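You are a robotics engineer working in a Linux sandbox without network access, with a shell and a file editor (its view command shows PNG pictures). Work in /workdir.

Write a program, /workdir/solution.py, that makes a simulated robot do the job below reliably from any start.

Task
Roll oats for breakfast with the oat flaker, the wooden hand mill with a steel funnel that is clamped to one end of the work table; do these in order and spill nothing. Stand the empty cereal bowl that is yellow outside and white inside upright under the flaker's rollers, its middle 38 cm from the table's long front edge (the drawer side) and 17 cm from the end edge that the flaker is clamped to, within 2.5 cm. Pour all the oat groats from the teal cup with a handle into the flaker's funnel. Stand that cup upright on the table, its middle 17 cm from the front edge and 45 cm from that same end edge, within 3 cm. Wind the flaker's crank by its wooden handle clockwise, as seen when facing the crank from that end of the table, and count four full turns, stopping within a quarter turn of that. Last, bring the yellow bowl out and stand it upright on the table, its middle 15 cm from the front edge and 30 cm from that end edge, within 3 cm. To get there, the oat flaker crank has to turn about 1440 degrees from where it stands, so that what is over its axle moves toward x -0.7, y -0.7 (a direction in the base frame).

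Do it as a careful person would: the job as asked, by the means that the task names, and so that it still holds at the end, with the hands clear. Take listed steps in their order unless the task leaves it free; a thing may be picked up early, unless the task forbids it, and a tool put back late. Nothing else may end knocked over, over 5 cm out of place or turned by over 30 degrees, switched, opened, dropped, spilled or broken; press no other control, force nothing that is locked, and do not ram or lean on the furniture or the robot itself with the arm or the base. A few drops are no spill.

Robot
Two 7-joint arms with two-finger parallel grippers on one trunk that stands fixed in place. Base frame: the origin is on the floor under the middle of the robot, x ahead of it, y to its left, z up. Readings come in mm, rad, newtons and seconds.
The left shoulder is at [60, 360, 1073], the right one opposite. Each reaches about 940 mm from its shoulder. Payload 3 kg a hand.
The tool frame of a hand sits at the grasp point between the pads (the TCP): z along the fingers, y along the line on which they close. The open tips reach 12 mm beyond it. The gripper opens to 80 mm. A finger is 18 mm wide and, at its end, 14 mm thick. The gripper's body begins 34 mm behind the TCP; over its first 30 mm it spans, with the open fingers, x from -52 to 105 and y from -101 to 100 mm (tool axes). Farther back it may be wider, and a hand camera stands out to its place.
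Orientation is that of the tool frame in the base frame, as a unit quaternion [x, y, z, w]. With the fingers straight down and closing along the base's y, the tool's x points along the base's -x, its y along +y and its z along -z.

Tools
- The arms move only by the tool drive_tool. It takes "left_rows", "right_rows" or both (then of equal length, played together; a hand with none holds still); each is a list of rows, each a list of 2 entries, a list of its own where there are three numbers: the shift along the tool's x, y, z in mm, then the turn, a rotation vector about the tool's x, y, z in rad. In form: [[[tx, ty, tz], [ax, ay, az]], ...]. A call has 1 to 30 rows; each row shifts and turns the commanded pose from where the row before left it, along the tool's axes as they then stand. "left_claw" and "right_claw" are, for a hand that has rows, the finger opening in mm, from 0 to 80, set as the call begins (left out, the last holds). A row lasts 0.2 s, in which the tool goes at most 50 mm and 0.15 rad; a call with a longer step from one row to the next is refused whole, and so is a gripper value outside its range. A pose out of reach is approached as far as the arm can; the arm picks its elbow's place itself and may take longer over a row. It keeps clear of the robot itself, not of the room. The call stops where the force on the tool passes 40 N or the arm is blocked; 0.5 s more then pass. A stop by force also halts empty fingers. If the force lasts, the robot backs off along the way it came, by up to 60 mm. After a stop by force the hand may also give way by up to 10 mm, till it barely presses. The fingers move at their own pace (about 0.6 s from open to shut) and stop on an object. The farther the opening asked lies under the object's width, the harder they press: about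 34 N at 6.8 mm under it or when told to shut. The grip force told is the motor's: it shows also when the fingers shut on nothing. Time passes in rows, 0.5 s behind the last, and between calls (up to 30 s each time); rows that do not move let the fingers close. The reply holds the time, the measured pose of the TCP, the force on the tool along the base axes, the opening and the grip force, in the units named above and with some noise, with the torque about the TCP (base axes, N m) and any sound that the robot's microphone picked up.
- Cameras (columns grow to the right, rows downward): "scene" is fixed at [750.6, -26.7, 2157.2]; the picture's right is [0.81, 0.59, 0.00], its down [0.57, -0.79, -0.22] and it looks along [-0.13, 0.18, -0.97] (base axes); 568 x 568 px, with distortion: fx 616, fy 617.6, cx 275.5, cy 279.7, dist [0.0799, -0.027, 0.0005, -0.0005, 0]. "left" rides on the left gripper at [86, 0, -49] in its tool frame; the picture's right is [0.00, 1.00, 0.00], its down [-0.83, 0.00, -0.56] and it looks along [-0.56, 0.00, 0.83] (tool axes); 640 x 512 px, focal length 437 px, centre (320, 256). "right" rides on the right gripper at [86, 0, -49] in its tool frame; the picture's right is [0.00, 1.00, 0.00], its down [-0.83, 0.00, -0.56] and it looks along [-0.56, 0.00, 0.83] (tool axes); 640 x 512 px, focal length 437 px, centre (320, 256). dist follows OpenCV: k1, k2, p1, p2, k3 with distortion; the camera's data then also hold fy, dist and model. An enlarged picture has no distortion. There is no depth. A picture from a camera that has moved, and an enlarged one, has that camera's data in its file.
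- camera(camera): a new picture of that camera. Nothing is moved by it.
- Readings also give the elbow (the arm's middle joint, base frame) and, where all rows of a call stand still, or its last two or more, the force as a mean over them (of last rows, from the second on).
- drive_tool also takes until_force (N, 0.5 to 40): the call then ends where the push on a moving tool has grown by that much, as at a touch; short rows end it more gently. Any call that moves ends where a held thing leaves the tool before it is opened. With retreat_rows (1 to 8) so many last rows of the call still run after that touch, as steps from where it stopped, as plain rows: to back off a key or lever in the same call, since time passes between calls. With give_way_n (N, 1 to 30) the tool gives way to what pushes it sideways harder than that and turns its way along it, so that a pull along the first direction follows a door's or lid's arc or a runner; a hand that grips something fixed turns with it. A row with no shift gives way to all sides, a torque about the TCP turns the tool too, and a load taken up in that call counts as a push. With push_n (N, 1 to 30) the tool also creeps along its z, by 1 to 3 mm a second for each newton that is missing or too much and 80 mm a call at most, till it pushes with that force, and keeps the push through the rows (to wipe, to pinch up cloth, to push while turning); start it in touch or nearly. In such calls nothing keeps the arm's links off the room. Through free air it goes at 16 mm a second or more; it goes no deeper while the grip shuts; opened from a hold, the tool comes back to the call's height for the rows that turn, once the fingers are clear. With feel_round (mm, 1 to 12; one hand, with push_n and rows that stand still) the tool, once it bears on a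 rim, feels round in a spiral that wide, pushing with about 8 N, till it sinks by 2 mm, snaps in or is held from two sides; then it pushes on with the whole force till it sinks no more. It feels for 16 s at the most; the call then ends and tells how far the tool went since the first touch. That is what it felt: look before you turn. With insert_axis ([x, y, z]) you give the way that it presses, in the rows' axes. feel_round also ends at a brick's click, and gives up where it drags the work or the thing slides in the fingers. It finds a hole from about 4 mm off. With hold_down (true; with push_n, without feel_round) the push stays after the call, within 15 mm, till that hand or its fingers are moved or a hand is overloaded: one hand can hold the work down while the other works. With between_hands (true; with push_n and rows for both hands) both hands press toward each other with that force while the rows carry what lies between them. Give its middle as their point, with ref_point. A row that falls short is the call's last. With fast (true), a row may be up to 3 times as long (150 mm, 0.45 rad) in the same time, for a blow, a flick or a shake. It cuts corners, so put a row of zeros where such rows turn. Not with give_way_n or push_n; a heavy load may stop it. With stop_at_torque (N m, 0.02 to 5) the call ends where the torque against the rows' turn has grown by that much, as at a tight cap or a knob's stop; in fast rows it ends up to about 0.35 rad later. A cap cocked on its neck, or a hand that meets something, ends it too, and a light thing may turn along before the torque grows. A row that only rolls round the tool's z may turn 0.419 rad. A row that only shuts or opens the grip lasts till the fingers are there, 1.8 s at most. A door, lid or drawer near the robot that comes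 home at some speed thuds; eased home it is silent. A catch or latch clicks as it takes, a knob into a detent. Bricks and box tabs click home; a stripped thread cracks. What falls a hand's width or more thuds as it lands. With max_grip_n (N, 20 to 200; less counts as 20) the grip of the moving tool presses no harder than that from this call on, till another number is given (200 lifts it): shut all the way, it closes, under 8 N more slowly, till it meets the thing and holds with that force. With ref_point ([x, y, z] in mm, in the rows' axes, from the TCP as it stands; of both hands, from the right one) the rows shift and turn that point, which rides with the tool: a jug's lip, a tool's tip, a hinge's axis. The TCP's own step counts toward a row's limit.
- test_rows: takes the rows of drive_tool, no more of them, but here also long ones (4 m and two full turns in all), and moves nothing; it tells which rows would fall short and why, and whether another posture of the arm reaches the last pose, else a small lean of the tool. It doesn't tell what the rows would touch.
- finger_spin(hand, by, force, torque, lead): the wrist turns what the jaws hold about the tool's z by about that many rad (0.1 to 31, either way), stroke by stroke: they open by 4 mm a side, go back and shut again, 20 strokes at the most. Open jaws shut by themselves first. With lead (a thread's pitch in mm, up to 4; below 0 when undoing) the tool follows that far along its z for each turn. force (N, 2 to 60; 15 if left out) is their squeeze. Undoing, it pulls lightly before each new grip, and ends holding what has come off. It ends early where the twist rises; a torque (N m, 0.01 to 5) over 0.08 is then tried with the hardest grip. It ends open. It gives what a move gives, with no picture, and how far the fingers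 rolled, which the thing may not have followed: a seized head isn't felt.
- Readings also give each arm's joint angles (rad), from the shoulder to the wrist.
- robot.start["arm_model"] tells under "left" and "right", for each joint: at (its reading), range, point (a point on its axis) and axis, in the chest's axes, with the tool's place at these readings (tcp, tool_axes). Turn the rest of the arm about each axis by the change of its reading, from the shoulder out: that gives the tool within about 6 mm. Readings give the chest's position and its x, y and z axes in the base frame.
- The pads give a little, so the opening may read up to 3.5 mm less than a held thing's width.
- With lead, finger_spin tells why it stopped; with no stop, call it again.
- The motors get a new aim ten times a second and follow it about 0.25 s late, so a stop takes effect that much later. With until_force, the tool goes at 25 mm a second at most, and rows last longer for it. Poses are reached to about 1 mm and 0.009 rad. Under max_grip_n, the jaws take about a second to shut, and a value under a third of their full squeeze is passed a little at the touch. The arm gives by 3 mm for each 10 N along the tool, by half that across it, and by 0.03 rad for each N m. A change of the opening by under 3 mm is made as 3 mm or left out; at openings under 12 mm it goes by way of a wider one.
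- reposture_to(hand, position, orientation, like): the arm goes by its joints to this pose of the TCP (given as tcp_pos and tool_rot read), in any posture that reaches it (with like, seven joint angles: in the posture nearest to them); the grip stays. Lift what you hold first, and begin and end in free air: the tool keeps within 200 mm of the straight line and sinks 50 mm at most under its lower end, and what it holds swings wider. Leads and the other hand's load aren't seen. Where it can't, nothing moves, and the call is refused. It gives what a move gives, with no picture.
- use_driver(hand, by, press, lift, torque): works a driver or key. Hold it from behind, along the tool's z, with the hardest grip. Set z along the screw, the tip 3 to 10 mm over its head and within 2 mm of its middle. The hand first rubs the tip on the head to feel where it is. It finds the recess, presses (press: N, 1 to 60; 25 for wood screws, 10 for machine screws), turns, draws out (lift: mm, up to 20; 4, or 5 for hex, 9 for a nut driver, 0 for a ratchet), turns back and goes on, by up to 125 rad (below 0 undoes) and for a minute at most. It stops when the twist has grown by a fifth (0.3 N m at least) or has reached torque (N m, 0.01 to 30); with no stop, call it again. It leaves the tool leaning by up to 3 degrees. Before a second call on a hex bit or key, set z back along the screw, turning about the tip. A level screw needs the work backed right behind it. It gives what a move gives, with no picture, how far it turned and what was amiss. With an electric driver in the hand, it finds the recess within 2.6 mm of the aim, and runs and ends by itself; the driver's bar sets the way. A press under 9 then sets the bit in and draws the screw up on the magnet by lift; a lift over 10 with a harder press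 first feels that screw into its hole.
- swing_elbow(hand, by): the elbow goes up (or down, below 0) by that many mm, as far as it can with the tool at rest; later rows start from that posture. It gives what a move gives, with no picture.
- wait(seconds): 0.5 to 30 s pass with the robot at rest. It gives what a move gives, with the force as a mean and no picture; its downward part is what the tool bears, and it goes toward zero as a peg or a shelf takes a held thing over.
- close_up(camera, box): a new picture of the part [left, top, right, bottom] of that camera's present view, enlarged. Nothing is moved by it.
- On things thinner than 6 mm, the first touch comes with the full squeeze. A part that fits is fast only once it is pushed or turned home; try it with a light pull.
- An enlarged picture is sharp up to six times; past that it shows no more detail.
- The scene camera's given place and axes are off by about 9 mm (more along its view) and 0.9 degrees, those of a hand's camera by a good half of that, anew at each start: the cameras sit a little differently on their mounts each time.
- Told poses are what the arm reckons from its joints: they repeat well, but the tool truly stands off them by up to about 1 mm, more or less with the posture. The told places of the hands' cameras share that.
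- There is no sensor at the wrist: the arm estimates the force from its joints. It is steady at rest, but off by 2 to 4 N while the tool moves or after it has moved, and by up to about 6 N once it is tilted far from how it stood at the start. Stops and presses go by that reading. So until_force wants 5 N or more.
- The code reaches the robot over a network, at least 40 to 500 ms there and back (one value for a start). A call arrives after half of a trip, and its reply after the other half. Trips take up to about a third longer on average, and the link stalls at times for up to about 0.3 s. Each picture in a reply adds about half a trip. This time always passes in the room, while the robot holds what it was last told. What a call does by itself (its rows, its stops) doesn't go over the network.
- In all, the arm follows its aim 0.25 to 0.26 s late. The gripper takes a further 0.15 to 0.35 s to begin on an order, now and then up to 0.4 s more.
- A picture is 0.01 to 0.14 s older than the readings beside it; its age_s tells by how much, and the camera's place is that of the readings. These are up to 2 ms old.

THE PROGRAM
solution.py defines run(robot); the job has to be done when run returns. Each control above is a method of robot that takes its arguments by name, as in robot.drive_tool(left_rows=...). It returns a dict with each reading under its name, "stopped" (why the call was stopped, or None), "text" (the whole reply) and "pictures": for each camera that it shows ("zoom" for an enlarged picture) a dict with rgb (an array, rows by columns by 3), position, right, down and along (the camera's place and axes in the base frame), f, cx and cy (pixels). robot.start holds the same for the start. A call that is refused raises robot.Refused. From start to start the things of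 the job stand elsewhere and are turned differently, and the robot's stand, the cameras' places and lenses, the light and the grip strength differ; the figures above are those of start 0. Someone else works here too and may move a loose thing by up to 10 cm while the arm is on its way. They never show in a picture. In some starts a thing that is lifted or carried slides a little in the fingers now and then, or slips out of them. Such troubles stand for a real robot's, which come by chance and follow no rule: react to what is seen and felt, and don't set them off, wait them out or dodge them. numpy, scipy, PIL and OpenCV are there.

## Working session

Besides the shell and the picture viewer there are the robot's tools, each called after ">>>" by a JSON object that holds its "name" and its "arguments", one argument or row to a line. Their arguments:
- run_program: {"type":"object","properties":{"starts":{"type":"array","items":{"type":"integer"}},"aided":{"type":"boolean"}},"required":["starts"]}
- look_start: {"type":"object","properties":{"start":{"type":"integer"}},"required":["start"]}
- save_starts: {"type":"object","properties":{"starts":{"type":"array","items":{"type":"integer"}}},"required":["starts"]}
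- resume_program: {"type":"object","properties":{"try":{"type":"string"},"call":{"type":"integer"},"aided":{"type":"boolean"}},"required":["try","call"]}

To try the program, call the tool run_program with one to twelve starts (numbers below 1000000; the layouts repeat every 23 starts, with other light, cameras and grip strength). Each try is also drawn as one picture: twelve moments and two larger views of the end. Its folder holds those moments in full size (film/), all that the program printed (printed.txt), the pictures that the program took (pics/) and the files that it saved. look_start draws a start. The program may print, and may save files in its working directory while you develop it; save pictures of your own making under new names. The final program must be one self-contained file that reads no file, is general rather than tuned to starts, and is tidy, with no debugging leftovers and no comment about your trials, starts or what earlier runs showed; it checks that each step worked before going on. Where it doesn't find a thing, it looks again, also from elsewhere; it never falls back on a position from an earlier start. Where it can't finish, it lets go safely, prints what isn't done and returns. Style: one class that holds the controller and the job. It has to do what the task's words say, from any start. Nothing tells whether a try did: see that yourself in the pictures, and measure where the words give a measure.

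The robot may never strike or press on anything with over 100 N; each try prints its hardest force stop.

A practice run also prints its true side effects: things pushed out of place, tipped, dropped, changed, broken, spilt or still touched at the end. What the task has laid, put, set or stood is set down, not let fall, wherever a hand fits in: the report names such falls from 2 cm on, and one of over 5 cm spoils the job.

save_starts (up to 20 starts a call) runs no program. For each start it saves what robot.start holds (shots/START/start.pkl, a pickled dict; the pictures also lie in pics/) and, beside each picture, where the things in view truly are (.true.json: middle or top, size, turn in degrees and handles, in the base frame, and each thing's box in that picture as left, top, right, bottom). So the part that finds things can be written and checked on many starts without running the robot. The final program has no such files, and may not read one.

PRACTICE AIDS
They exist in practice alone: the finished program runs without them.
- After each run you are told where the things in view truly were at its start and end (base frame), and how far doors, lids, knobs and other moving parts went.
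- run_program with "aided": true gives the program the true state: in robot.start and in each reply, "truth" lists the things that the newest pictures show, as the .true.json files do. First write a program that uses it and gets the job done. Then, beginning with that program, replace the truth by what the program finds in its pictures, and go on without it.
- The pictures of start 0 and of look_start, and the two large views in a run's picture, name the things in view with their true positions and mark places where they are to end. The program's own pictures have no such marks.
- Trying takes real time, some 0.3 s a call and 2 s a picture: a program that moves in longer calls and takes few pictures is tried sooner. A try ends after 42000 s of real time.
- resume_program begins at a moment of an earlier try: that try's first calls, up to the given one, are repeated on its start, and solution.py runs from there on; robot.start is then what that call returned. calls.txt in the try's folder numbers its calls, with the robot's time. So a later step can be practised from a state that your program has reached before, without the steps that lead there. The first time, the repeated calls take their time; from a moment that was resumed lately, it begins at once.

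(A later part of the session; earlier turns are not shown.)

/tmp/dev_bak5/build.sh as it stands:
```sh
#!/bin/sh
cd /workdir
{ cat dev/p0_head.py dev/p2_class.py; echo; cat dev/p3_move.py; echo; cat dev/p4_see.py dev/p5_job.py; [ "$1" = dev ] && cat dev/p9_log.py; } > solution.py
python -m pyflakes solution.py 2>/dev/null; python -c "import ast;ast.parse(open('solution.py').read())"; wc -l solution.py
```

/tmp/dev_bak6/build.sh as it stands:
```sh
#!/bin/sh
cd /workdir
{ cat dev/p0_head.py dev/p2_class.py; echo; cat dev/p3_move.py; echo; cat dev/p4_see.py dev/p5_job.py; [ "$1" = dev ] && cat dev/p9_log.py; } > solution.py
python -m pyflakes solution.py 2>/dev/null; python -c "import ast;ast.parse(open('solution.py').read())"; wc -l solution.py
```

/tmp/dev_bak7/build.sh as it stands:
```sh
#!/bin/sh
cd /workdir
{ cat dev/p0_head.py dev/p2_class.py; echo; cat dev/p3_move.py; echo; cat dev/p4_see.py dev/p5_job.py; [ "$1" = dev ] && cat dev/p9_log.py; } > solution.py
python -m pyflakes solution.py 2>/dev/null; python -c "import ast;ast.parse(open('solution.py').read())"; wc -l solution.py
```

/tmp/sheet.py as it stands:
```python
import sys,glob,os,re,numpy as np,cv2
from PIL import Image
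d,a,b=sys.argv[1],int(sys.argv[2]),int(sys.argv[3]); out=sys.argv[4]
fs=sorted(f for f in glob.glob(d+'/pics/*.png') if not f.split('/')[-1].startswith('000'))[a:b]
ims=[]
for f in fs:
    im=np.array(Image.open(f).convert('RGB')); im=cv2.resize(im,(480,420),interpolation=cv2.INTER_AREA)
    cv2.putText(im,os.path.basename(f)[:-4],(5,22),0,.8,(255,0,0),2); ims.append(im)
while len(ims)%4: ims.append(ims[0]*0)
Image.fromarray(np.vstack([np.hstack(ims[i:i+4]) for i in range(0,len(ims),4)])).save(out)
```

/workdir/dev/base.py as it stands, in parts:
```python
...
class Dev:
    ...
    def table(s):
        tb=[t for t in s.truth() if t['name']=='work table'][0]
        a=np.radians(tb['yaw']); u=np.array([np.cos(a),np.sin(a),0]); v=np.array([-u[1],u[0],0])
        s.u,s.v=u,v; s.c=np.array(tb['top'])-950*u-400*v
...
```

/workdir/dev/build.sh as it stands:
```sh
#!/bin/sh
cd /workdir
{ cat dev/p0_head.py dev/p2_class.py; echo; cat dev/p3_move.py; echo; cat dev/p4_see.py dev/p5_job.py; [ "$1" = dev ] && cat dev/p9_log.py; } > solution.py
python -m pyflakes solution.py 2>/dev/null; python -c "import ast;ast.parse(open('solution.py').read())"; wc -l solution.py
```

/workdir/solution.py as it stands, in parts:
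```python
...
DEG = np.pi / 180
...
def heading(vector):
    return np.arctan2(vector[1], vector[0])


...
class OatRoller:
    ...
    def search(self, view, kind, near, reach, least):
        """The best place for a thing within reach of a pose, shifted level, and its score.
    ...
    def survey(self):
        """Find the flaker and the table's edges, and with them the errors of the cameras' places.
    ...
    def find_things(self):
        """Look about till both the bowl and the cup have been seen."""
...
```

```bash
cd /workdir && sh dev/build.sh && cmp solution.py /tmp/solution_v24.py && echo restored; for d in runs/043_*; do echo == $d; grep -v stroke $d/dev.txt | cut -c1-200 | head -48; done
```

```text
1472 solution.py
restored
== runs/043_start3019
#0 t0 funnel scene [(0.95, [212.0, 364.0]), (0.33, [524.0, 600.0]), (0.32, [284.0, 552.0])]
#5 t4 pads right [-1.  -2.2  3.2]
#10 t9 pads left [ 3.2 -3.2  0.7]
   #13 reposture_to REFUSED it found no way there; nothing moved
#13 t12 POSTURE left [0.61, -0.27, 0.13, 1.34, 0.04, 2.08, 0.76] [-0.03, 0.15, -0.0, 1.24, 0.88, 1.64, 1.28] [0.61, -0.27, 0.13, 1.34, 0.04, 2.08, 0.76]
#13 t12 TRAVEL left False 0.83 look_at
#16 t16 funnel left [(0.86, [84.0, 404.0])]
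#19 t20 funnel scene [(0.97, [76.0, 394.0]), (0.31, [144.0, 452.0])]
#21 t22 adjust 5 0.77 [ 377.3 -118.7  899.7] -44.80 [ 79.3 397.7   0. ] TABLE ERR [ 1.   3.  -0.3] 0.20 FLAKER ERR [-1.1  1.  -0.3]
#21 t22 adjust 5 0.76 [ 377.3 -118.7  899.6] -44.80 [ 79.3 397.7   0. ] TABLE ERR [ 1.   3.  -0.4] 0.20 FLAKER ERR [-1.1  1.  -0.4]
#21 t22 adjust 5 0.78 [ 377.5 -119.3  899.6] -44.73 [ 79.3 398.    0. ] TABLE ERR [ 1.6  2.7 -0.4] 0.27 FLAKER ERR [-1.   1.1 -0.4]
#21 t22 adjust 5 0.59 [ 368.1 -102.9  900.8] -47.24 [ 79.7 394.9   0. ] TABLE ERR [-16.6   7.7   0.8] -2.24 FLAKER ERR [-1.6 -0.9  0.8]
#23 t27 adjust 6 0.82 [ 377.2 -118.7  899.5] -44.79 [ 79.5 397.8   0. ] TABLE ERR [ 1.   3.  -0.5] 0.21 FLAKER ERR [-1.   1.1 -0.5]
#23 t27 gains {'scene': [1.04, 1.0, 1.0], 'right': [1.02, 1.0, 1.02], 'left': [0.99, 1.0, 0.98]}
#25 t30 sight scene bowl True 0.87 (199.0,163.5,0.0 h0 t0.0)  TRUE [199.8 163.1  30. ] h-180 t0 ERR [-0.4  4.1 -0.7]
#25 t30 sight scene cup True 0.87 (403.0,121.0,0.0 h94 t0.0)  TRUE [406.9 142.6  35. ] h90 t0 ERR [-5.1  6.3 -0.5]
#25 t30 plan transfer ('right', 0.65, '(159.0,384.0,0.0 h0 t0.0)') 4s
#28 t38 sight right bowl True 0.99 (201.0,159.0,0.0 h0 t0.0)  TRUE [199.8 163.1  30. ] h-180 t0 ERR [ 1.7 -0.4 -0.7]
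#30 t40 sight right bowl True 0.98 (200.0,159.5,0.0 h0 t0.0)  TRUE [199.8 163.1  30. ] h-180 t0 ERR [ 0.7  0.1 -0.7]
#32 t45 grasp right bowl True 3.0 26.8 [2.1, 1.1, 4.1]
#34 t46 held bowl lifted w3.0 (199.8,157.5,32.0 h0 t1.2)  TRUE [199.8 160.3  62. ] h-180 t2 ERR [ 0.4  1.6 -0.7]
#36 t51 held bowl carried w3.0 (158.2,383.1,35.1 h0 t0.2)  TRUE [158.  385.9  64. ] h-180 t1 ERR [-0.2  0.9  0.4]
#36 t51 lower w3.0
   #37 t54.6 drive_tool stopped in row 15 (right hand): the force on the tool changed by as much as was asked; the commanded pose now lies on the row's line, as far along as the tool got
#37 t55 move short lower right [ 1.   0.  19.4] [-1.3, 3.0, -1.8] w 3.0
#37 t55 release z0.1 
#40 t58 sight right bowl True 0.99 (160.1,382.6,0.0 h0 t0.0)  TRUE [158.7 386.6  30. ] h-180 t0 ERR [ 0.9 -0.4 -0.7]
#43 t63 sight scene bowl True 0.73 (158.0,384.5,0.0 h0 t0.0)  TRUE [158.7 386.6  30. ] h-180 t0 ERR [-1.2  1.5 -0.7]
#43 t63 sight scene cup True 0.87 (403.0,121.0,0.0 h94 t0.0)  TRUE [406.9 142.6  35. ] h90 t0 ERR [-5.1  6.3 -0.5]
#44 t63 sight scene bowl True 0.75 (158.0,384.5,0.0 h0 t0.0)  TRUE [158.7 386.6  30. ] h-180 t0 ERR [-1.2  1.5 -0.7]
#44 t63 sight scene cup True 0.87 (403.0,121.0,0.0 h94 t0.0)  TRUE [406.9 142.6  35. ] h90 t0 ERR [-5.1  6.3 -0.5]
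#44 t63 plan pour ('right', 3.17, '(448.3,160.2,0.0 h80 t0.0)') 3s
#48 t75 sight right cup True 0.97 (406.5,117.5,0.0 h94 t0.0)  TRUE [406.9 142.6  35. ] h90 t0 ERR [-1.6  2.8 -0.5]
#50 t77 sight right cup True 0.98 (405.5,117.0,0.0 h92 t0.0)  TRUE [406.9 142.6  35. ] h90 t0 ERR [-1.8  2.4 -0.5]
#52 t82 grasp right cup True 67.8 26.6 [1.0, -0.4, 1.0]
#55 t83 held cup lifted w67.8 (405.9,117.5,34.0 h92 t0.1)  TRUE [406.9 142.6  69. ] h90 t0 ERR [-1.4  3.  -0.6]
#56 t83 slide 0.2 
#57 t83 held cup slide w67.8 (405.9,117.5,34.0 h92 t0.1)  TRUE [406.9 142.6  70. ] h90 t0 ERR [-1.4  3.  -1.6]
#61 t100 slide 0.2 
#62 t100 held cup slide w67.8 (108.7,362.2,326.5 h92 t0.2)  TRUE [109.3 386.6 362. ] h90 t0 ERR [-1.8  2.6 -1.1]
#69 t118 groats 0.000
#70 t123 tip_out True
#73 t134 held cup carried w67.8 (450.8,158.3,34.5 h80 t0.4)  TRUE [455.7 182.9  70. ] h78 t1 ERR [-0.6  3.4 -1.2]
#73 t134 lower w67.8
   #74 t137.5 drive_tool stopped in row 14 (right hand): the force on the tool changed by as much as was asked; the commanded pose now lies on the row's line, as far along as the tool got
#74 t138 move short lower right [ 2.2 -1.6 20.2] [-2.0, -0.8, -1.2] w 67.8
#74 t138 release z0.2 
#77 t141 sight right cup True 1.00 (450.6,157.7,0.0 h80 t0.0)  TRUE [456.4 182.2  35. ] h78 t0 ERR [-1.4  3.3 -0.5]
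== runs/043_start3023
#0 t0 funnel scene [(0.81, [260.0, 404.0]), (0.41, [152.0, -24.0]), (0.32, [88.0, 44.0])]
#5 t5 pads right [ 5.4 -0.5 -3.3]
#10 t12 pads left [ 2.1 -6.3  0.6]
#17 t26 funnel left [(0.96, [84.0, 414.0]), (0.19, [108.0, 480.0])]
#20 t31 funnel scene [(0.85, [74.0, 386.0]), (0.26, [180.0, 472.0])]
#23 t37 adjust 5 0.79 [ 447.1 -118.7  900.3] -44.90 [ 78.9 398.5   0. ] TABLE ERR [0.3 2.2 0.3] 0.10 FLAKER ERR [-1.5  0.9  0.3]
#23 t37 adjust 5 0.79 [ 447.1 -118.7  900.3] -44.90 [ 78.9 398.5   0. ] TABLE ERR [0.2 2.2 0.3] 0.10 FLAKER ERR [-1.5  0.8  0.3]
#23 t37 adjust 5 0.79 [ 440.5 -112.4  899.7] -45.11 [ 81.5 397.4   0. ] TABLE ERR [-8.9  1.9 -0.3] -0.11 FLAKER ERR [-6.6 -0.9 -0.3]
#23 t37 adjust 5 0.72 [ 438.7 -110.   899.6] -45.75 [ 80.6 398.    0. ] TABLE ERR [-11.9   2.4  -0.4] -0.75 FLAKER ERR [-6.1 -0.6 -0.4]
#25 t42 adjust 6 0.80 [ 447.1 -118.8  899.8] -44.86 [ 79.2 398.6   0. ] TABLE ERR [ 0.3  2.1 -0.2] 0.14 FLAKER ERR [-1.4  0.9 -0.2]
#25 t42 gains {'scene': [0.99, 1.0, 1.02], 'right': [0.98, 1.0, 1.04], 'left': [0.98, 1.0, 0.98]}
#27 t47 sight scene bowl True 0.89 (133.5,102.5,0.0 h0 t0.0)  TRUE [133.3  99.5  30. ] h167 t0 ERR [ 0.3  5.4 -0.4]
#27 t47 sight scene cup True 0.88 (540.5,156.5,0.0 h92 t0.0)  TRUE [542.7 179.4  35. ] h90 t0 ERR [-3.1  4.  -0.2]
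#27 t47 plan transfer ('right', 0.72, '(159.0,384.0,0.0 h-30 t0.0)') 4s
#31 t59 sight right bowl True 0.93 (133.5,98.0,0.0 h0 t0.0)  TRUE [133.3  99.5  30. ] h167 t0 ERR [ 0.3  0.9 -0.4]
#33 t62 sight right bowl True 0.92 (133.0,98.0,0.0 h0 t0.0)  TRUE [133.3  99.5  30. ] h167 t0 ERR [-0.2  0.9 -0.4]
#35 t68 grasp right bowl True 3.0 38.4 [-1.4, 0.7, 7.7]
#37 t69 held bowl lifted w3.0 (134.0,96.5,32.5 h-0 t0.8)  TRUE [135.4  98.8  62. ] h165 t2 ERR [-1.3  0.6  0.1]
#39 t76 held bowl carried w3.0 (159.3,383.7,35.3 h-30 t0.3)  TRUE [159.5 384.4  65. ] h135 t1 ERR [-0.8  1.6 -0.1]
#39 t76 lower w3.0
   #40 t80.6 drive_tool stopped in row 15 (right hand): the force on the tool changed by as much as was asked; the commanded pose now lies on the row's line, as far along as the tool got
#40 t81 move short lower right [ 0.3 -0.7 19.3] [0.4, -1.7, -0.5] w 3.0
#40 t81 release z0.1 
#43 t85 sight right bowl True 0.96 (160.2,383.4,0.0 h-30 t0.0)  TRUE [159.5 384.4  30. ] h135 t0 ERR [ 0.1  1.4 -0.4]
#46 t90 sight scene bowl True 0.70 (161.5,384.0,0.0 h0 t0.0)  TRUE [159.5 384.4  30. ] h135 t0 ERR [ 1.5  2.  -0.4]
#46 t90 sight scene cup True 0.88 (540.0,156.5,0.0 h92 t0.0)  TRUE [542.7 179.4  35. ] h90 t0 ERR [-3.6  4.  -0.2]
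#47 t90 sight scene bowl True 0.70 (161.5,384.0,0.0 h0 t0.0)  TRUE [159.5 384.4  30. ] h135 t0 ERR [ 1.5  2.  -0.4]
#47 t90 sight scene cup True 0.88 (540.0,156.5,0.0 h92 t0.0)  TRUE [542.7 179.4  35. ] h90 t0 ERR [-3.6  4.  -0.2]
#47 t90 plan pour ('right', 8.76, '(451.7,160.2,0.0 h100 t0.0)') 1s
#47 t90 plan transfer ('right', 3.24, '(210.0,105.0,0.0 h30 t0.0)') 1s
#52 t114 sight right cup True 0.89 (541.5,156.5,0.0 h88 t0.0)  TRUE [542.7 179.4  35. ] h90 t0 ERR [-0.5  4.  -0.2]
#54 t116 sight right cup True 0.90 (540.5,155.0,0.0 h86 t0.0)  TRUE [542.7 179.4  35. ] h90 t0 ERR [-0.7  2.5 -0.2]
#56 t122 grasp right cup True 68.0 37.4 [2.6, -1.3, -3.1]
#58 t124 held cup lifted w68.0 (541.0,155.8,35.1 h86 t0.2)  TRUE [542.  181.5  70. ] h89 t1 ERR [ 0.5  1.3 -0.2]
#60 t131 held cup carried w68.0 (209.4,104.0,34.6 h30 t0.2)  TRUE [228.8 118.6  70. ] h33 t1 ERR [ 1.1 -0.  -0.7]
#60 t131 lower w68.0
   #61 t136.0 drive_tool stopped in row 15 (right hand): the force on the tool changed by as much as was asked; the commanded pose now lies on the row's line, as far along as the tool got
#61 t136 move short lower right [-0.4  0.4 19.3] [0.9, -0.5, -4.2] w 68.0
#61 t136 release z-0.7 
#64 t140 sight right cup True 0.86 (208.2,103.6,0.0 h30 t0.0)  TRUE [228.8 118.6  35. ] h33 t0 ERR [-0.2 -0.5 -0.2]
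#66 t144 sight scene bowl True 0.70 (161.5,384.0,0.0 h0 t0.0)  TRUE [159.5 384.4  30. ] h135 t0 ERR [ 1.5  2.  -0.4]
#66 t144 sight scene cup True 0.65 (208.5,105.5,0.0 h30 t0.0)  TRUE [228.8 118.6  35. ] h33 t0 ERR [ 0.1  1.4 -0.2]
#66 t144 plan pour ('left', 4.56, '(210.0,195.0,0.0 h30 t0.0)') 8s
#72 t165 sight left cup True 0.89 (209.7,105.6,0.0 h36 t0.0)  TRUE [228.8 118.6  35. ] h33 t0 ERR [-0.1  3.5 -0.2]
#74 t168 sight left cup True 0.94 (210.2,104.1,0.0 h36 t0.0)  TRUE [228.8 118.6  35. ] h33 t0 ERR [ 0.4  2.  -0.2]
#76 t173 grasp left cup True 67.7 38.1 [0.6, -0.2, 1.3]
#79 t175 held cup lifted w67.7 (209.9,104.3,34.6 h36 t0.0)  TRUE [228.  117.9  70. ] h33 t0 ERR [ 0.9  2.9 -0.6]
#80 t175 slide 0.2 
```

```bash
cd /workdir && cmp solution.py /tmp/solution_v24.py && echo "clean v24 in place" && cat > dev/replay.py <<'EOF'
"""Replays the survey and the first sightings of a clean run from its saved pictures."""
import sys,json,pickle,glob,os; sys.path.insert(0,'/workdir/dev')
import numpy as np
from PIL import Image
exec(''.join(open(f'/workdir/dev/{n}.py').read()+'\n' for n in('p0_head','p2_class','p3_move','p4_see','p5_job')))
np.set_printoptions(suppress=True,precision=1,linewidth=220)
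def pic(f):
    p=json.load(open(f[:-4]+'.json')); p['rgb']=np.array(Image.open(f).convert('RGB')); return p
class Rb:
    Refused=Exception
    def __init__(s,d,start):
        s.start=dict(start,pictures={n:pic(f'{d}/pics/000_{n}.png') for n in('scene','left','right')})
        s.files=sorted(f for f in glob.glob(d+'/pics/*.png') if '/000_' not in f); s.k=0
    def camera(s,camera):
        f=s.files[s.k]; s.k+=1; s.last=f
        assert camera in f,(camera,f)
        return dict(pictures={camera:pic(f)})
class Replay(OatRoller):
    talk=True
    def say(s,*a):
        if s.talk: print(*a,flush=True)
    def rest(s,*a): pass
    def set_fingers(s,h,w): s.state[h+'_width']=float(w)
    def look_at(s,h,*a): return [s.view(h)]
    def view(s,n,p=None):
        v=super().view(n,p); v['rgb']=(p or pic(s.robot.last))['rgb']; v['file']=None if p else s.robot.last; return v
    def find_pads(s,h):
        r=super().find_pads(h); s.say('pads',h,s.mounts[h][:3,3]); return r
    def find_funnel(s,*a):
        r=super().find_funnel(*a); s.say('funnel',a[0]['name'],[(round(float(q),2),p[:2].tolist()) for q,p in r]); return r
    def adjust(s,views):
        r=super().adjust(views); s.views=list(views)
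        s.say('adjust',len(views),'%.2f'%r,s.table[:3,3],'%.2f'%(heading(s.table[:,0])/DEG),s.flaker,{k:np.r_[m[:3,3],Rotation.from_matrix(m[:3,:3]).as_rotvec()/DEG].round(1).tolist() for k,m in s.mounts.items()}); return r
def load(run,ref):
    return Replay(Rb('/workdir/runs/'+run,pickle.load(open(f'/workdir/runs/{ref}/log.pkl','rb'))['start']))
EOF
cat > /tmp/r1.py <<'EOF'
exec(open('/workdir/dev/replay.py').read())
o=load('042_start3019','043_start3019'); o.survey(); o.find_things(); print(o.things['bowl'][:3,3])
o.state['right_width']=36.
for a in range(3):
    for reach,least in((130,.6),(30,.35)):
        v=o.view('right'); P,q=o.search(v,'bowl',o.things['bowl'],reach,least); o.things['bowl']=P; print(v['file'][-14:],P[:3,3],round(float(q),2))
    if a<2: o.find_things(); print('scene',o.from_afar['bowl'][:3,3],o.things['bowl'][:3,3])
print('=========')
o=load('042_start3023','043_start3023'); o.survey()
EOF
OMP_NUM_THREADS=1 python /tmp/r1.py
```

```text
clean v24 in place
funnel scene [(0.95, [212.0, 364.0]), (0.33, [524.0, 600.0]), (0.32, [284.0, 552.0])]
pads right [-1.  -2.7  2.2]
pads left [ 3.2 -3.2  0.7]
funnel left [(0.86, [86.0, 402.0]), (0.22, [66.0, 470.0])]
funnel scene [(0.97, [74.0, 396.0]), (0.31, [142.0, 454.0])]
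adjust 5 0.78 [ 377.  -118.7  899.8] -44.84 [ 79.3 397.8   0. ] {'scene': [-0.1, -4.9, -4.8, -0.1, 0.2, -0.1], 'right': [-2.4, -2.3, 2.3, 0.2, 0.7, -0.3], 'left': [2.9, -3.7, 1.2, -0.4, 0.4, 0.1]}
adjust 5 0.77 [ 377.  -118.8  899.8] -44.83 [ 79.4 397.7   0. ] {'scene': [-0.2, -4.9, -4.9, -0.1, 0.2, -0.1], 'right': [-2.4, -2.3, 2.3, 0.2, 0.7, -0.3], 'left': [2.9, -3.7, 1.2, -0.4, 0.4, 0.1]}
adjust 5 0.79 [ 376.9 -118.7  899.8] -44.85 [ 79.3 397.8   0. ] {'scene': [-0.2, -4.9, -4.8, -0.1, 0.3, -0.1], 'right': [-2.4, -2.3, 2.3, 0.2, 0.7, -0.3], 'left': [2.9, -3.7, 1.3, -0.4, 0.4, 0.1]}
adjust 5 0.52 [366.6 -99.6 900.8] -47.92 [ 79.3 394.7   0. ] {'scene': [2.8, -3.6, -4.8, -0.1, -0.1, 1.1], 'right': [-0.6, -2.7, 2.3, -0.0, -0.3, 0.0], 'left': [2.7, -3.0, 0.9, 0.0, 0.4, -0.0]}
adjust 6 0.84 [ 376.9 -118.7  899.6] -44.85 [ 79.5 397.8   0. ] {'scene': [0.2, -4.7, -4.8, -0.1, 0.2, -0.1], 'right': [-2.4, -2.3, 2.3, 0.2, 0.7, -0.3], 'left': [2.9, -3.7, 1.2, -0.4, 0.4, 0.1]}
[199.  163.5   0. ]
/033_right.png [201. 160.   0.] 0.99
/035_right.png [200. 160.   0.] 0.98
scene [198.5 163.5   0. ] [200. 160.   0.]
/043_right.png [200.5 159.5   0. ] 0.99
/045_right.png [200. 160.   0.] 0.98
scene [198.5 163.5   0. ] [200. 160.   0.]
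/053_right.png [200.5 160.    0. ] 0.97
/055_right.png [200. 160.   0.] 0.97
=========
funnel scene [(0.81, [260.0, 404.0]), (0.41, [152.0, -24.0]), (0.32, [88.0, 44.0])]
pads right [ 5.4 -1.  -3.8]
pads left [ 2.1 -6.3  0.6]
funnel left [(0.96, [84.0, 414.0]), (0.19, [108.0, 480.0])]
funnel scene [(0.85, [74.0, 386.0]), (0.26, [180.0, 472.0])]
adjust 5 0.77 [ 446.9 -118.9  900.3] -44.86 [ 78.9 398.7   0. ] {'scene': [4.7, -0.1, 2.6, -0.6, 0.5, -0.7], 'right': [5.3, -1.3, -3.2, -0.3, -0.1, -0.1], 'left': [1.5, -5.9, 0.7, 0.3, 0.2, -0.2]}
adjust 5 0.77 [ 446.9 -118.8  900.3] -44.87 [ 78.9 398.7   0. ] {'scene': [4.8, -0.0, 2.0, -0.6, 0.5, -0.7], 'right': [5.3, -1.3, -3.2, -0.3, -0.1, -0.1], 'left': [1.5, -5.9, 0.6, 0.3, 0.3, -0.2]}
adjust 5 0.81 [ 440.1 -112.5  899.7] -45.07 [ 81.7 397.7   0. ] {'scene': [4.3, -0.5, 6.2, -0.2, 0.4, -0.5], 'right': [4.0, -1.1, -3.4, -0.3, 0.8, 0.3], 'left': [2.4, -7.2, 1.4, -0.6, -0.5, -0.4]}
adjust 5 0.78 [ 439.2 -110.   899.5] -45.62 [ 80.8 397.3   0. ] {'scene': [4.1, -1.0, 5.5, -0.2, 0.4, -0.1], 'right': [3.6, -1.2, -3.4, -0.3, 0.8, -0.2], 'left': [2.6, -7.2, 1.3, -0.5, -0.4, -0.1]}
adjust 6 0.65 [ 439.2 -110.9  899.9] -45.48 [ 81.2 397.9   0. ] {'scene': [4.3, -1.0, 4.8, -0.2, 0.4, -0.2], 'right': [5.0, -0.5, -3.6, 0.1, 0.1, 0.1], 'left': [2.7, -7.3, 1.3, -0.6, -0.4, -0.0]}
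pads right [ 4.9 -1.1 -3.7]
pads left [ 2.2 -6.4  0.5]
funnel left [(0.24, [-6.0, 306.0]), (0.2, [-4.0, 452.0])]
funnel scene [(0.81, [260.0, 404.0]), (0.38, [152.0, -24.0]), (0.23, [364.0, 492.0])]
pads right [ 5.4 -1.1 -4.2]
pads left [ 2.1 -6.4  0.4]
funnel left [(0.89, [82.0, 414.0]), (0.22, [78.0, 476.0])]
funnel scene [(0.86, [76.0, 386.0]), (0.25, [180.0, 472.0])]
adjust 5 0.84 [ 446.  -118.7  900.4] -44.82 [ 79.4 399.6   0. ] {'scene': [5.0, 0.0, 1.1, -0.5, 0.5, -0.7], 'right': [4.9, -1.2, -3.3, -0.3, 0.1, -0.1], 'left': [1.9, -5.8, 0.6, 0.3, 0.1, 0.0]}
adjust 5 0.84 [ 446.  -118.7  900.5] -44.81 [ 79.4 399.6   0. ] {'scene': [4.9, -0.2, 1.2, -0.5, 0.5, -0.7], 'right': [4.9, -1.2, -3.3, -0.3, 0.1, -0.1], 'left': [1.9, -5.8, 0.6, 0.3, 0.1, 0.0]}
adjust 5 0.84 [ 446.  -118.7  900.5] -44.82 [ 79.4 399.6   0. ] {'scene': [5.0, 0.0, 1.0, -0.5, 0.5, -0.7], 'right': [4.9, -1.2, -3.3, -0.3, 0.1, -0.1], 'left': [1.9, -5.8, 0.6, 0.3, 0.1, 0.0]}
adjust 5 0.70 [ 449.2 -125.   900.6] -43.65 [ 80.9 399.1   0. ] {'scene': [3.6, -2.9, 3.0, -0.7, 0.6, -0.5], 'right': [5.7, -0.9, -3.3, -0.2, -0.2, 0.2], 'left': [1.3, -6.2, 0.7, 0.1, 0.4, -0.2]}
adjust 6 0.83 [ 446.1 -118.8  900.1] -44.80 [ 79.4 399.6   0. ] {'scene': [4.7, 0.4, 1.4, -0.5, 0.5, -0.7], 'right': [4.9, -1.2, -3.3, -0.3, 0.1, -0.1], 'left': [1.9, -5.8, 0.6, 0.3, 0.1, 0.0]}
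```

```bash
cd /workdir && sed -n 22,70p runs/042_start3019/calls.txt | tr '\n' ';' ; echo; ls runs/042_start3019/pics | grep png | head -26 | tr '\n' ' '; echo; sed -n 22,45p runs/043_start3019/calls.txt | tr '\n' ';'; echo; ls runs/043_start3019/pics | grep png | head -22 | tr '\n' ' '; for n in 033 035 043 045 053 055; do echo; cat runs/042_start3019/pics/${n}_right.json; done
```

```text
22 26.9 s camera;23 30.1 s reposture_to;24 30.2 s camera;25 37.4 s drive_tool;26 39.4 s reposture_to;27 39.5 s camera;28 41.2 s drive_tool;29 41.2 s camera;30 42.3 s drive_tool;31 45.2 s reposture_to;32 45.3 s camera;33 53.3 s drive_tool;34 55.5 s reposture_to;35 55.5 s camera;36 57.3 s drive_tool;37 57.3 s camera;38 58.3 s drive_tool;39 61.3 s reposture_to;40 61.3 s camera;41 69.8 s drive_tool;42 72.1 s reposture_to;43 72.2 s camera;44 73.9 s drive_tool;45 74.0 s camera;46 76.6 s drive_tool;47 78.4 s drive_tool;48 79.7 s drive_tool;49 84.5 s drive_tool;50 87.9 s drive_tool;51 89.7 s drive_tool;52 91.4 s drive_tool;53 91.5 s camera;54 94.2 s reposture_to;55 96.0 s reposture_to;56 96.1 s camera;57 97.6 s camera;58 104.4 s drive_tool;59 106.4 s reposture_to;60 108.3 s reposture_to;61 108.3 s camera;62 110.2 s drive_tool;63 110.3 s camera;64 112.9 s drive_tool;65 114.7 s drive_tool;66 114.8 s camera;67 116.2 s drive_tool;68 116.7 s camera;69 123.3 s drive_tool;70 129.8 s drive_tool;
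000_left.png 000_right.png 000_scene.png 002_right.png 004_right.png 005_right.png 008_left.png 010_left.png 011_left.png 018_left.png 022_scene.png 024_right.png 027_left.png 029_scene.png 033_right.png 035_right.png 039_scene.png 043_right.png 045_right.png 049_scene.png 053_right.png 055_right.png 066_right.png 070_scene.png 071_scene.png 076_right.png 
22 26.8 s camera;23 29.5 s reposture_to;24 29.6 s camera;25 36.3 s drive_tool;26 38.4 s reposture_to;27 38.4 s camera;28 40.1 s drive_tool;29 40.2 s camera;30 42.8 s drive_tool;31 44.6 s drive_tool;32 46.0 s drive_tool;33 46.0 s camera;34 50.9 s drive_tool;35 51.0 s camera;36 54.6 s drive_tool;37 56.4 s drive_tool;38 58.1 s drive_tool;39 58.2 s camera;40 60.3 s reposture_to;41 62.9 s reposture_to;42 63.0 s camera;43 64.4 s camera;44 71.3 s drive_tool;45 73.3 s reposture_to;
000_left.png 000_right.png 000_scene.png 002_right.png 004_right.png 005_right.png 008_left.png 010_left.png 011_left.png 018_left.png 022_scene.png 024_right.png 027_left.png 029_scene.png 033_right.png 035_right.png 040_scene.png 042_scene.png 047_right.png 051_scene.png 052_scene.png 057_right.png 
{"position": [556.4, -260.1, 1098.3], "right": [0.6403, 0.6328, 0.4356], "down": [0.7311, -0.6759, -0.0928], "along": [0.2357, 0.3778, -0.8953], "f": 436.8, "cx": 320.0, "cy": 256.0, "age_s": 0.046}
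{"position": [543.5, -236.4, 1060.0], "right": [0.6382, 0.6345, 0.436], "down": [0.7326, -0.6745, -0.0909], "along": [0.2364, 0.3774, -0.8954], "f": 436.8, "cx": 320.0, "cy": 256.0, "age_s": 0.037}
{"position": [552.5, -265.6, 1098.2], "right": [0.6388, 0.6312, 0.4399], "down": [0.7309, -0.6765, -0.0907], "along": [0.2403, 0.3795, -0.8934], "f": 436.8, "cx": 320.0, "cy": 256.0, "age_s": 0.047}
{"position": [541.3, -237.7, 1059.9], "right": [0.6374, 0.632, 0.4409], "down": [0.7314, -0.6763, -0.0881], "along": [0.2424, 0.3785, -0.8932], "f": 436.8, "cx": 320.0, "cy": 256.0, "age_s": 0.025}
{"position": [552.7, -267.4, 1097.9], "right": [0.6366, 0.6341, 0.439], "down": [0.7338, -0.6731, -0.0921], "along": [0.2371, 0.3808, -0.8938], "f": 436.8, "cx": 320.0, "cy": 256.0, "age_s": 0.038}
{"position": [542.3, -236.6, 1060.4], "right": [0.6362, 0.634, 0.4397], "down": [0.7338, -0.6732, -0.091], "along": [0.2383, 0.3806, -0.8935], "f": 436.8, "cx": 320.0, "cy": 256.0, "age_s": 0.016}
```

```bash
cd /workdir && diff runs/042_start3019/solution.py solution.py && echo same; for n in 018_left 024_right 027_left 033_right 035_right; do echo $n; cat runs/042_start3019/pics/$n.json | cut -c1-150; echo; cat runs/043_start3019/pics/$n.json | cut -c1-150; echo; done; python - <<'EOF'
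import pickle
L=pickle.load(open('runs/043_start3019/log.pkl','rb'))
for n,name,k,rep in L['log'][:32]:
    print(n,name,rep.get('right_width'),rep.get('left_width'),rep.get('right_tcp_pos'))
EOF
```

```text
same
018_left
{"position": [616.5, 199.5, 1493.9], "right": [-0.9121, 0.2074, -0.3538], "down": [0.2905, 0.9356, -0.2007], "along": [0.2894, -0.2858, -0.9136], "f":

{"position": [617.0, 199.6, 1494.4], "right": [-0.9147, 0.2019, -0.3502], "down": [0.2855, 0.9359, -0.2061], "along": [0.2862, -0.2885, -0.9137], "f":

024_right
{"position": [402.3, -347.6, 1385.0], "right": [-0.708, 0.7062, 0.0018], "down": [0.6137, 0.614, 0.4963], "along": [0.3494, 0.3526, -0.8681], "f": 436

{"position": [402.4, -344.7, 1385.2], "right": [-0.7063, 0.708, 0.0033], "down": [0.615, 0.6114, 0.498], "along": [0.3505, 0.3538, -0.8672], "f": 436.

027_left
{"position": [543.2, 379.3, 1162.9], "right": [0.3102, 0.5275, -0.7909], "down": [0.8723, 0.1727, 0.4574], "along": [0.3779, -0.8318, -0.4066], "f": 4

{"position": [540.2, 377.4, 1162.5], "right": [0.3036, 0.5322, -0.7903], "down": [0.8688, 0.1857, 0.4589], "along": [0.3911, -0.826, -0.406], "f": 436

033_right
{"position": [556.4, -260.1, 1098.3], "right": [0.6403, 0.6328, 0.4356], "down": [0.7311, -0.6759, -0.0928], "along": [0.2357, 0.3778, -0.8953], "f": 

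{"position": [559.0, -261.0, 1098.0], "right": [0.6331, 0.6378, 0.4386], "down": [0.7374, -0.6692, -0.0911], "along": [0.2354, 0.3811, -0.8941], "f": 

035_right
{"position": [543.5, -236.4, 1060.0], "right": [0.6382, 0.6345, 0.436], "down": [0.7326, -0.6745, -0.0909], "along": [0.2364, 0.3774, -0.8954], "f": 4

{"position": [544.6, -227.8, 1059.7], "right": [0.6319, 0.6388, 0.439], "down": [0.738, -0.6689, -0.089], "along": [0.2368, 0.3802, -0.894], "f": 436.

1 drive_tool 19.7 79.9 [370.0, -177.0, 1450.3]
2 camera None None None
3 drive_tool 39.7 79.9 [370.0, -177.0, 1450.3]
4 camera None None None
5 camera None None None
6 drive_tool 39.7 20.0 [370.0, -177.0, 1450.3]
7 camera None None None
8 drive_tool 39.7 40.0 [370.0, -177.0, 1450.3]
9 camera None None None
10 camera None None None
11 reposture_to 39.7 40.0 [381.2, -311.9, 1440.6]
12 reposture_to 39.7 40.0 [341.7, -432.4, 1425.3]
14 reposture_to 39.7 40.0 [341.9, -431.7, 1424.9]
15 reposture_to 39.7 40.0 [342.0, -431.9, 1424.7]
16 camera None None None
17 reposture_to 39.7 40.0 [342.0, -431.6, 1424.7]
18 reposture_to 39.7 40.0 [342.0, -431.8, 1424.8]
19 camera None None None
20 reposture_to 39.7 40.0 [460.1, -286.5, 1330.1]
21 camera None None None
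22 reposture_to 39.7 40.0 [460.1, -287.5, 1329.6]
23 camera None None None
24 reposture_to 39.7 40.0 [460.1, -287.2, 1329.4]
25 camera None None None
26 drive_tool 35.9 40.0 [459.9, -287.2, 1329.6]
27 reposture_to 35.9 40.0 [611.5, -256.1, 1014.9]
28 camera None None None
29 drive_tool 35.9 40.0 [597.5, -222.7, 976.0]
30 camera None None None
31 drive_tool 35.9 40.0 [587.8, -190.5, 945.3]
32 drive_tool 3.0 40.0 [588.6, -190.1, 947.3]
33 drive_tool 3.0 40.0 [587.7, -190.6, 980.6]
```

```bash
cd /workdir && cat > /tmp/r2.py <<'EOF'
exec(open('/workdir/dev/replay.py').read())
for a in (19.5,19.6,19.7,19.8,19.9,20.0,20.1,20.3):
    row=[]
    for b in (39.5,39.7,39.9,40.1):
        o=load('042_start3019','043_start3019'); o.talk=False
        o.set_fingers=lambda h,w,o=o:o.state.__setitem__(h+'_width',a if w==20 else b)
        o.find_pads('right'); row.append(o.mounts['right'][:3,3])
    print(a,*row,flush=True)
EOF
OMP_NUM_THREADS=1 python /tmp/r2.py; python /tmp/sheet.py runs/042_start3019 0 12 /tmp/a.png
```

```text
19.5 [-1.  -2.2  3.2] [-1.  -2.2  3.2] [-1.  -2.2  3.2] [-1.  -2.2  3.2]
19.6 [-1.  -2.2  3.2] [-1.  -2.2  3.2] [-1.  -2.2  3.2] [-1.  -2.2  3.2]
19.7 [-1.  -2.2  3.2] [-1.  -2.2  3.2] [-1.  -2.2  3.2] [-1.  -2.2  3.2]
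19.8 [-1.  -2.2  2.7] [-1.  -2.2  2.7] [-1.  -2.7  2.2] [-1.  -2.7  2.2]
19.9 [-1.  -2.2  2.7] [-1.  -2.7  2.2] [-1.  -2.7  2.2] [-1.  -2.7  2.2]
20.0 [-1.  -2.7  2.7] [-1.  -2.7  2.2] [-1.  -2.7  2.2] [-1.  -2.7  2.2]
20.1 [-1.  -2.7  2.7] [-1.  -2.7  2.2] [-1.  -2.7  2.2] [-1.  -2.7  1.7]
20.3 [-1.  -2.7  2.2] [-1.  -2.7  2.2] [-1.  -2.7  1.7] [-1.  -2.7  1.6]
```

View /tmp/a.png

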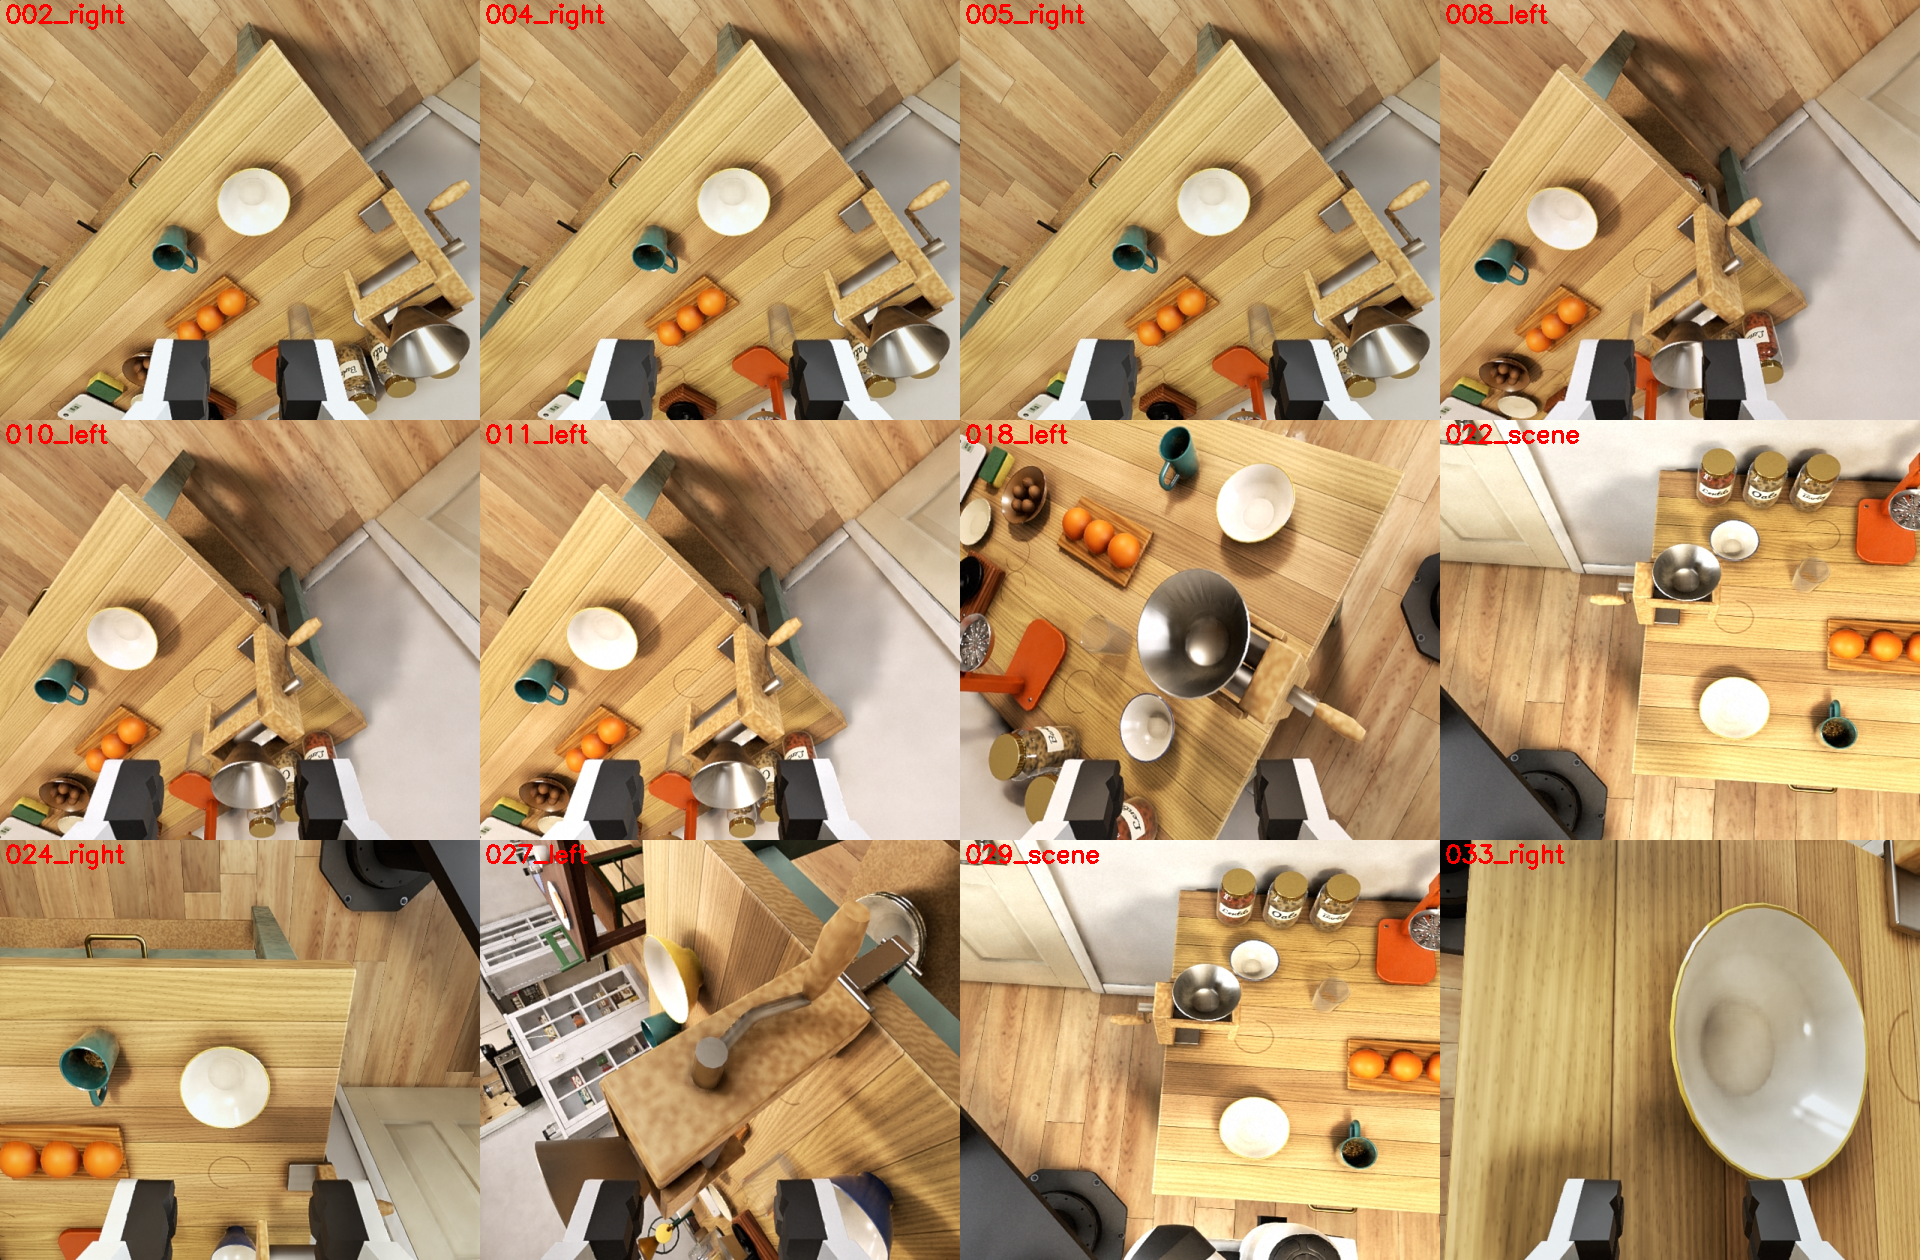

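```bash
cd /workdir && cat > /tmp/r3.py <<'EOF'
exec(open('/workdir/dev/replay.py').read())
seed=int(sys.argv[1])
for k in range(seed,seed+8):
    rng=np.random.default_rng(k)
    o=load('042_start3019','043_start3019'); o.talk=False; log=[]
    o.set_fingers=lambda h,w,o=o:o.state.__setitem__(h+'_width',round(w-(0.3 if h=='right' else 0)+rng.normal(0,.15),1))
    adj=o.adjust
    def adjust(views):
        r=adj(views); log.append('%.2f %.2f'%(r,heading(o.table[:,0])/DEG)); return r
    o.adjust=adjust
    try: o.survey()
    except AssertionError: print(k,'rejected',log); continue
    o.find_things(); s=[o.things['bowl'][:2,3]]; o.state['right_width']=36.
    for reach,least in((130,.6),(30,.35)):
        P,q=o.search(o.view('right'),'bowl',o.things['bowl'],reach,least); o.things['bowl']=P; s.append(P[:2,3])
    m=o.mounts['right']
    print(k,log,o.table[:3,3],np.r_[m[:3,3],Rotation.from_matrix(m[:3,:3]).as_rotvec()/DEG],*s,flush=True)
EOF
export OMP_NUM_THREADS=1; python /tmp/r3.py 0 > /tmp/o1 & python /tmp/r3.py 8 > /tmp/o2; wait; cat /tmp/o1 /tmp/o2
```

```text
0 ['0.78 -44.83', '0.78 -44.84', '0.79 -44.85', '0.55 -48.76', '0.84 -44.85'] [ 376.9 -118.7  899.6] [-2.4 -2.1  2.7  0.2  0.7 -0.3] [199.  163.5] [201. 160.] [200. 160.]
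1 ['0.78 -44.85', '0.78 -44.84', '0.79 -44.85', '0.51 -47.91', '0.84 -44.85'] [ 377.  -118.7  899.6] [-2.4 -2.2  2.6  0.2  0.7 -0.3] [198.5 163.5] [200.5 160. ] [200. 160.]
2 ['0.78 -44.84', '0.79 -44.85', '0.77 -44.84', '0.85 -45.38', '0.85 -45.19'] [ 375.7 -116.2  899.5] [ 0.  -4.3  3.9 -1.3 -1.  -0.4] [198.5 163. ] [209.  150.5] [201.  156.5]
3 ['0.77 -44.82', '0.79 -44.83', '0.77 -44.82', '0.84 -45.41', '0.83 -45.17'] [ 375.7 -116.3  899.5] [-0.  -4.   4.3 -1.3 -1.  -0.5] [199. 163.] [209.5 150.5] [201.  156.5]
4 ['0.77 -44.83', '0.78 -44.84', '0.80 -44.85', '0.55 -48.78', '0.84 -44.85'] [ 376.9 -118.6  899.5] [-2.4 -2.1  2.7  0.2  0.7 -0.3] [199.  163.5] [201. 160.] [200. 160.]
5 ['0.78 -44.82', '0.79 -44.84', '0.78 -44.83', '0.65 -47.16', '0.84 -44.83'] [ 377.  -118.7  899.6] [-2.4 -2.   3.   0.2  0.7 -0.3] [198.5 163.5] [201. 160.] [200.5 159.5]
6 ['0.78 -44.84', '0.77 -44.83', '0.79 -44.85', '0.52 -47.92', '0.84 -44.85'] [ 376.9 -118.7  899.6] [-2.4 -2.3  2.3  0.2  0.7 -0.3] [199.  163.5] [201. 160.] [200. 160.]
7 ['0.78 -44.84', '0.79 -44.84', '0.77 -44.83', '0.86 -45.35', '0.79 -45.17'] [ 375.6 -116.3  899.5] [-0.  -4.3  3.8 -1.3 -1.  -0.5] [198.5 163. ] [209.  152.5] [201.  156.5]
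8 ['0.78 -44.83', '0.79 -44.83', '0.78 -44.84', '0.85 -45.40', '0.81 -45.16'] [ 375.7 -116.4  899.5] [-0.  -4.2  4.  -1.3 -1.  -0.5] [199. 163.] [209.5 150.5] [201.5 155. ]
9 ['0.78 -44.83', '0.79 -44.83', '0.78 -44.84', '0.87 -45.39', '0.81 -45.17'] [ 375.5 -116.3  899.5] [-0.  -4.3  3.7 -1.3 -1.  -0.5] [198.5 163. ] [209.  152.5] [201.  156.5]
10 ['0.78 -44.83', '0.79 -44.83', '0.78 -44.83', '0.85 -45.40', '0.81 -45.17'] [ 375.6 -116.3  899.5] [-0.  -4.2  3.9 -1.3 -1.  -0.5] [199. 163.] [209.5 150.5] [201.5 155. ]
11 ['0.78 -44.84', '0.77 -44.83', '0.79 -44.85', '0.58 -48.76', '0.84 -44.85'] [ 376.9 -118.7  899.5] [-2.4 -2.2  2.4  0.2  0.7 -0.3] [199.  163.5] [200.5 160. ] [200. 160.]
12 ['0.77 -44.83', '0.79 -44.84', '0.77 -44.84', '0.62 -47.30', '0.84 -44.85'] [ 376.9 -118.6  899.5] [-2.4 -2.2  2.4  0.2  0.7 -0.3] [199.  163.5] [201. 160.] [200. 160.]
13 ['0.77 -44.81', '0.78 -44.83', '0.77 -44.81', '0.87 -45.42', '0.83 -45.18'] [ 375.5 -116.3  899.5] [ 0.  -3.9  4.5 -1.3 -1.  -0.4] [198.5 163. ] [209.5 150.5] [200.5 157. ]
14 ['0.78 -44.85', '0.79 -44.85', '0.78 -44.81', '0.62 -47.38', '0.84 -44.85'] [ 377.1 -118.6  899.6] [-2.4 -2.   2.9  0.2  0.7 -0.3] [199.  163.5] [200.5 160. ] [200.5 159.5]
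15 ['0.78 -44.82', '0.78 -44.83', '0.79 -44.84', '0.59 -48.72', '0.84 -44.84'] [ 377.  -118.7  899.6] [-2.4 -2.   2.8  0.2  0.7 -0.3] [199.  163.5] [201. 160.] [200.5 159.5]
```

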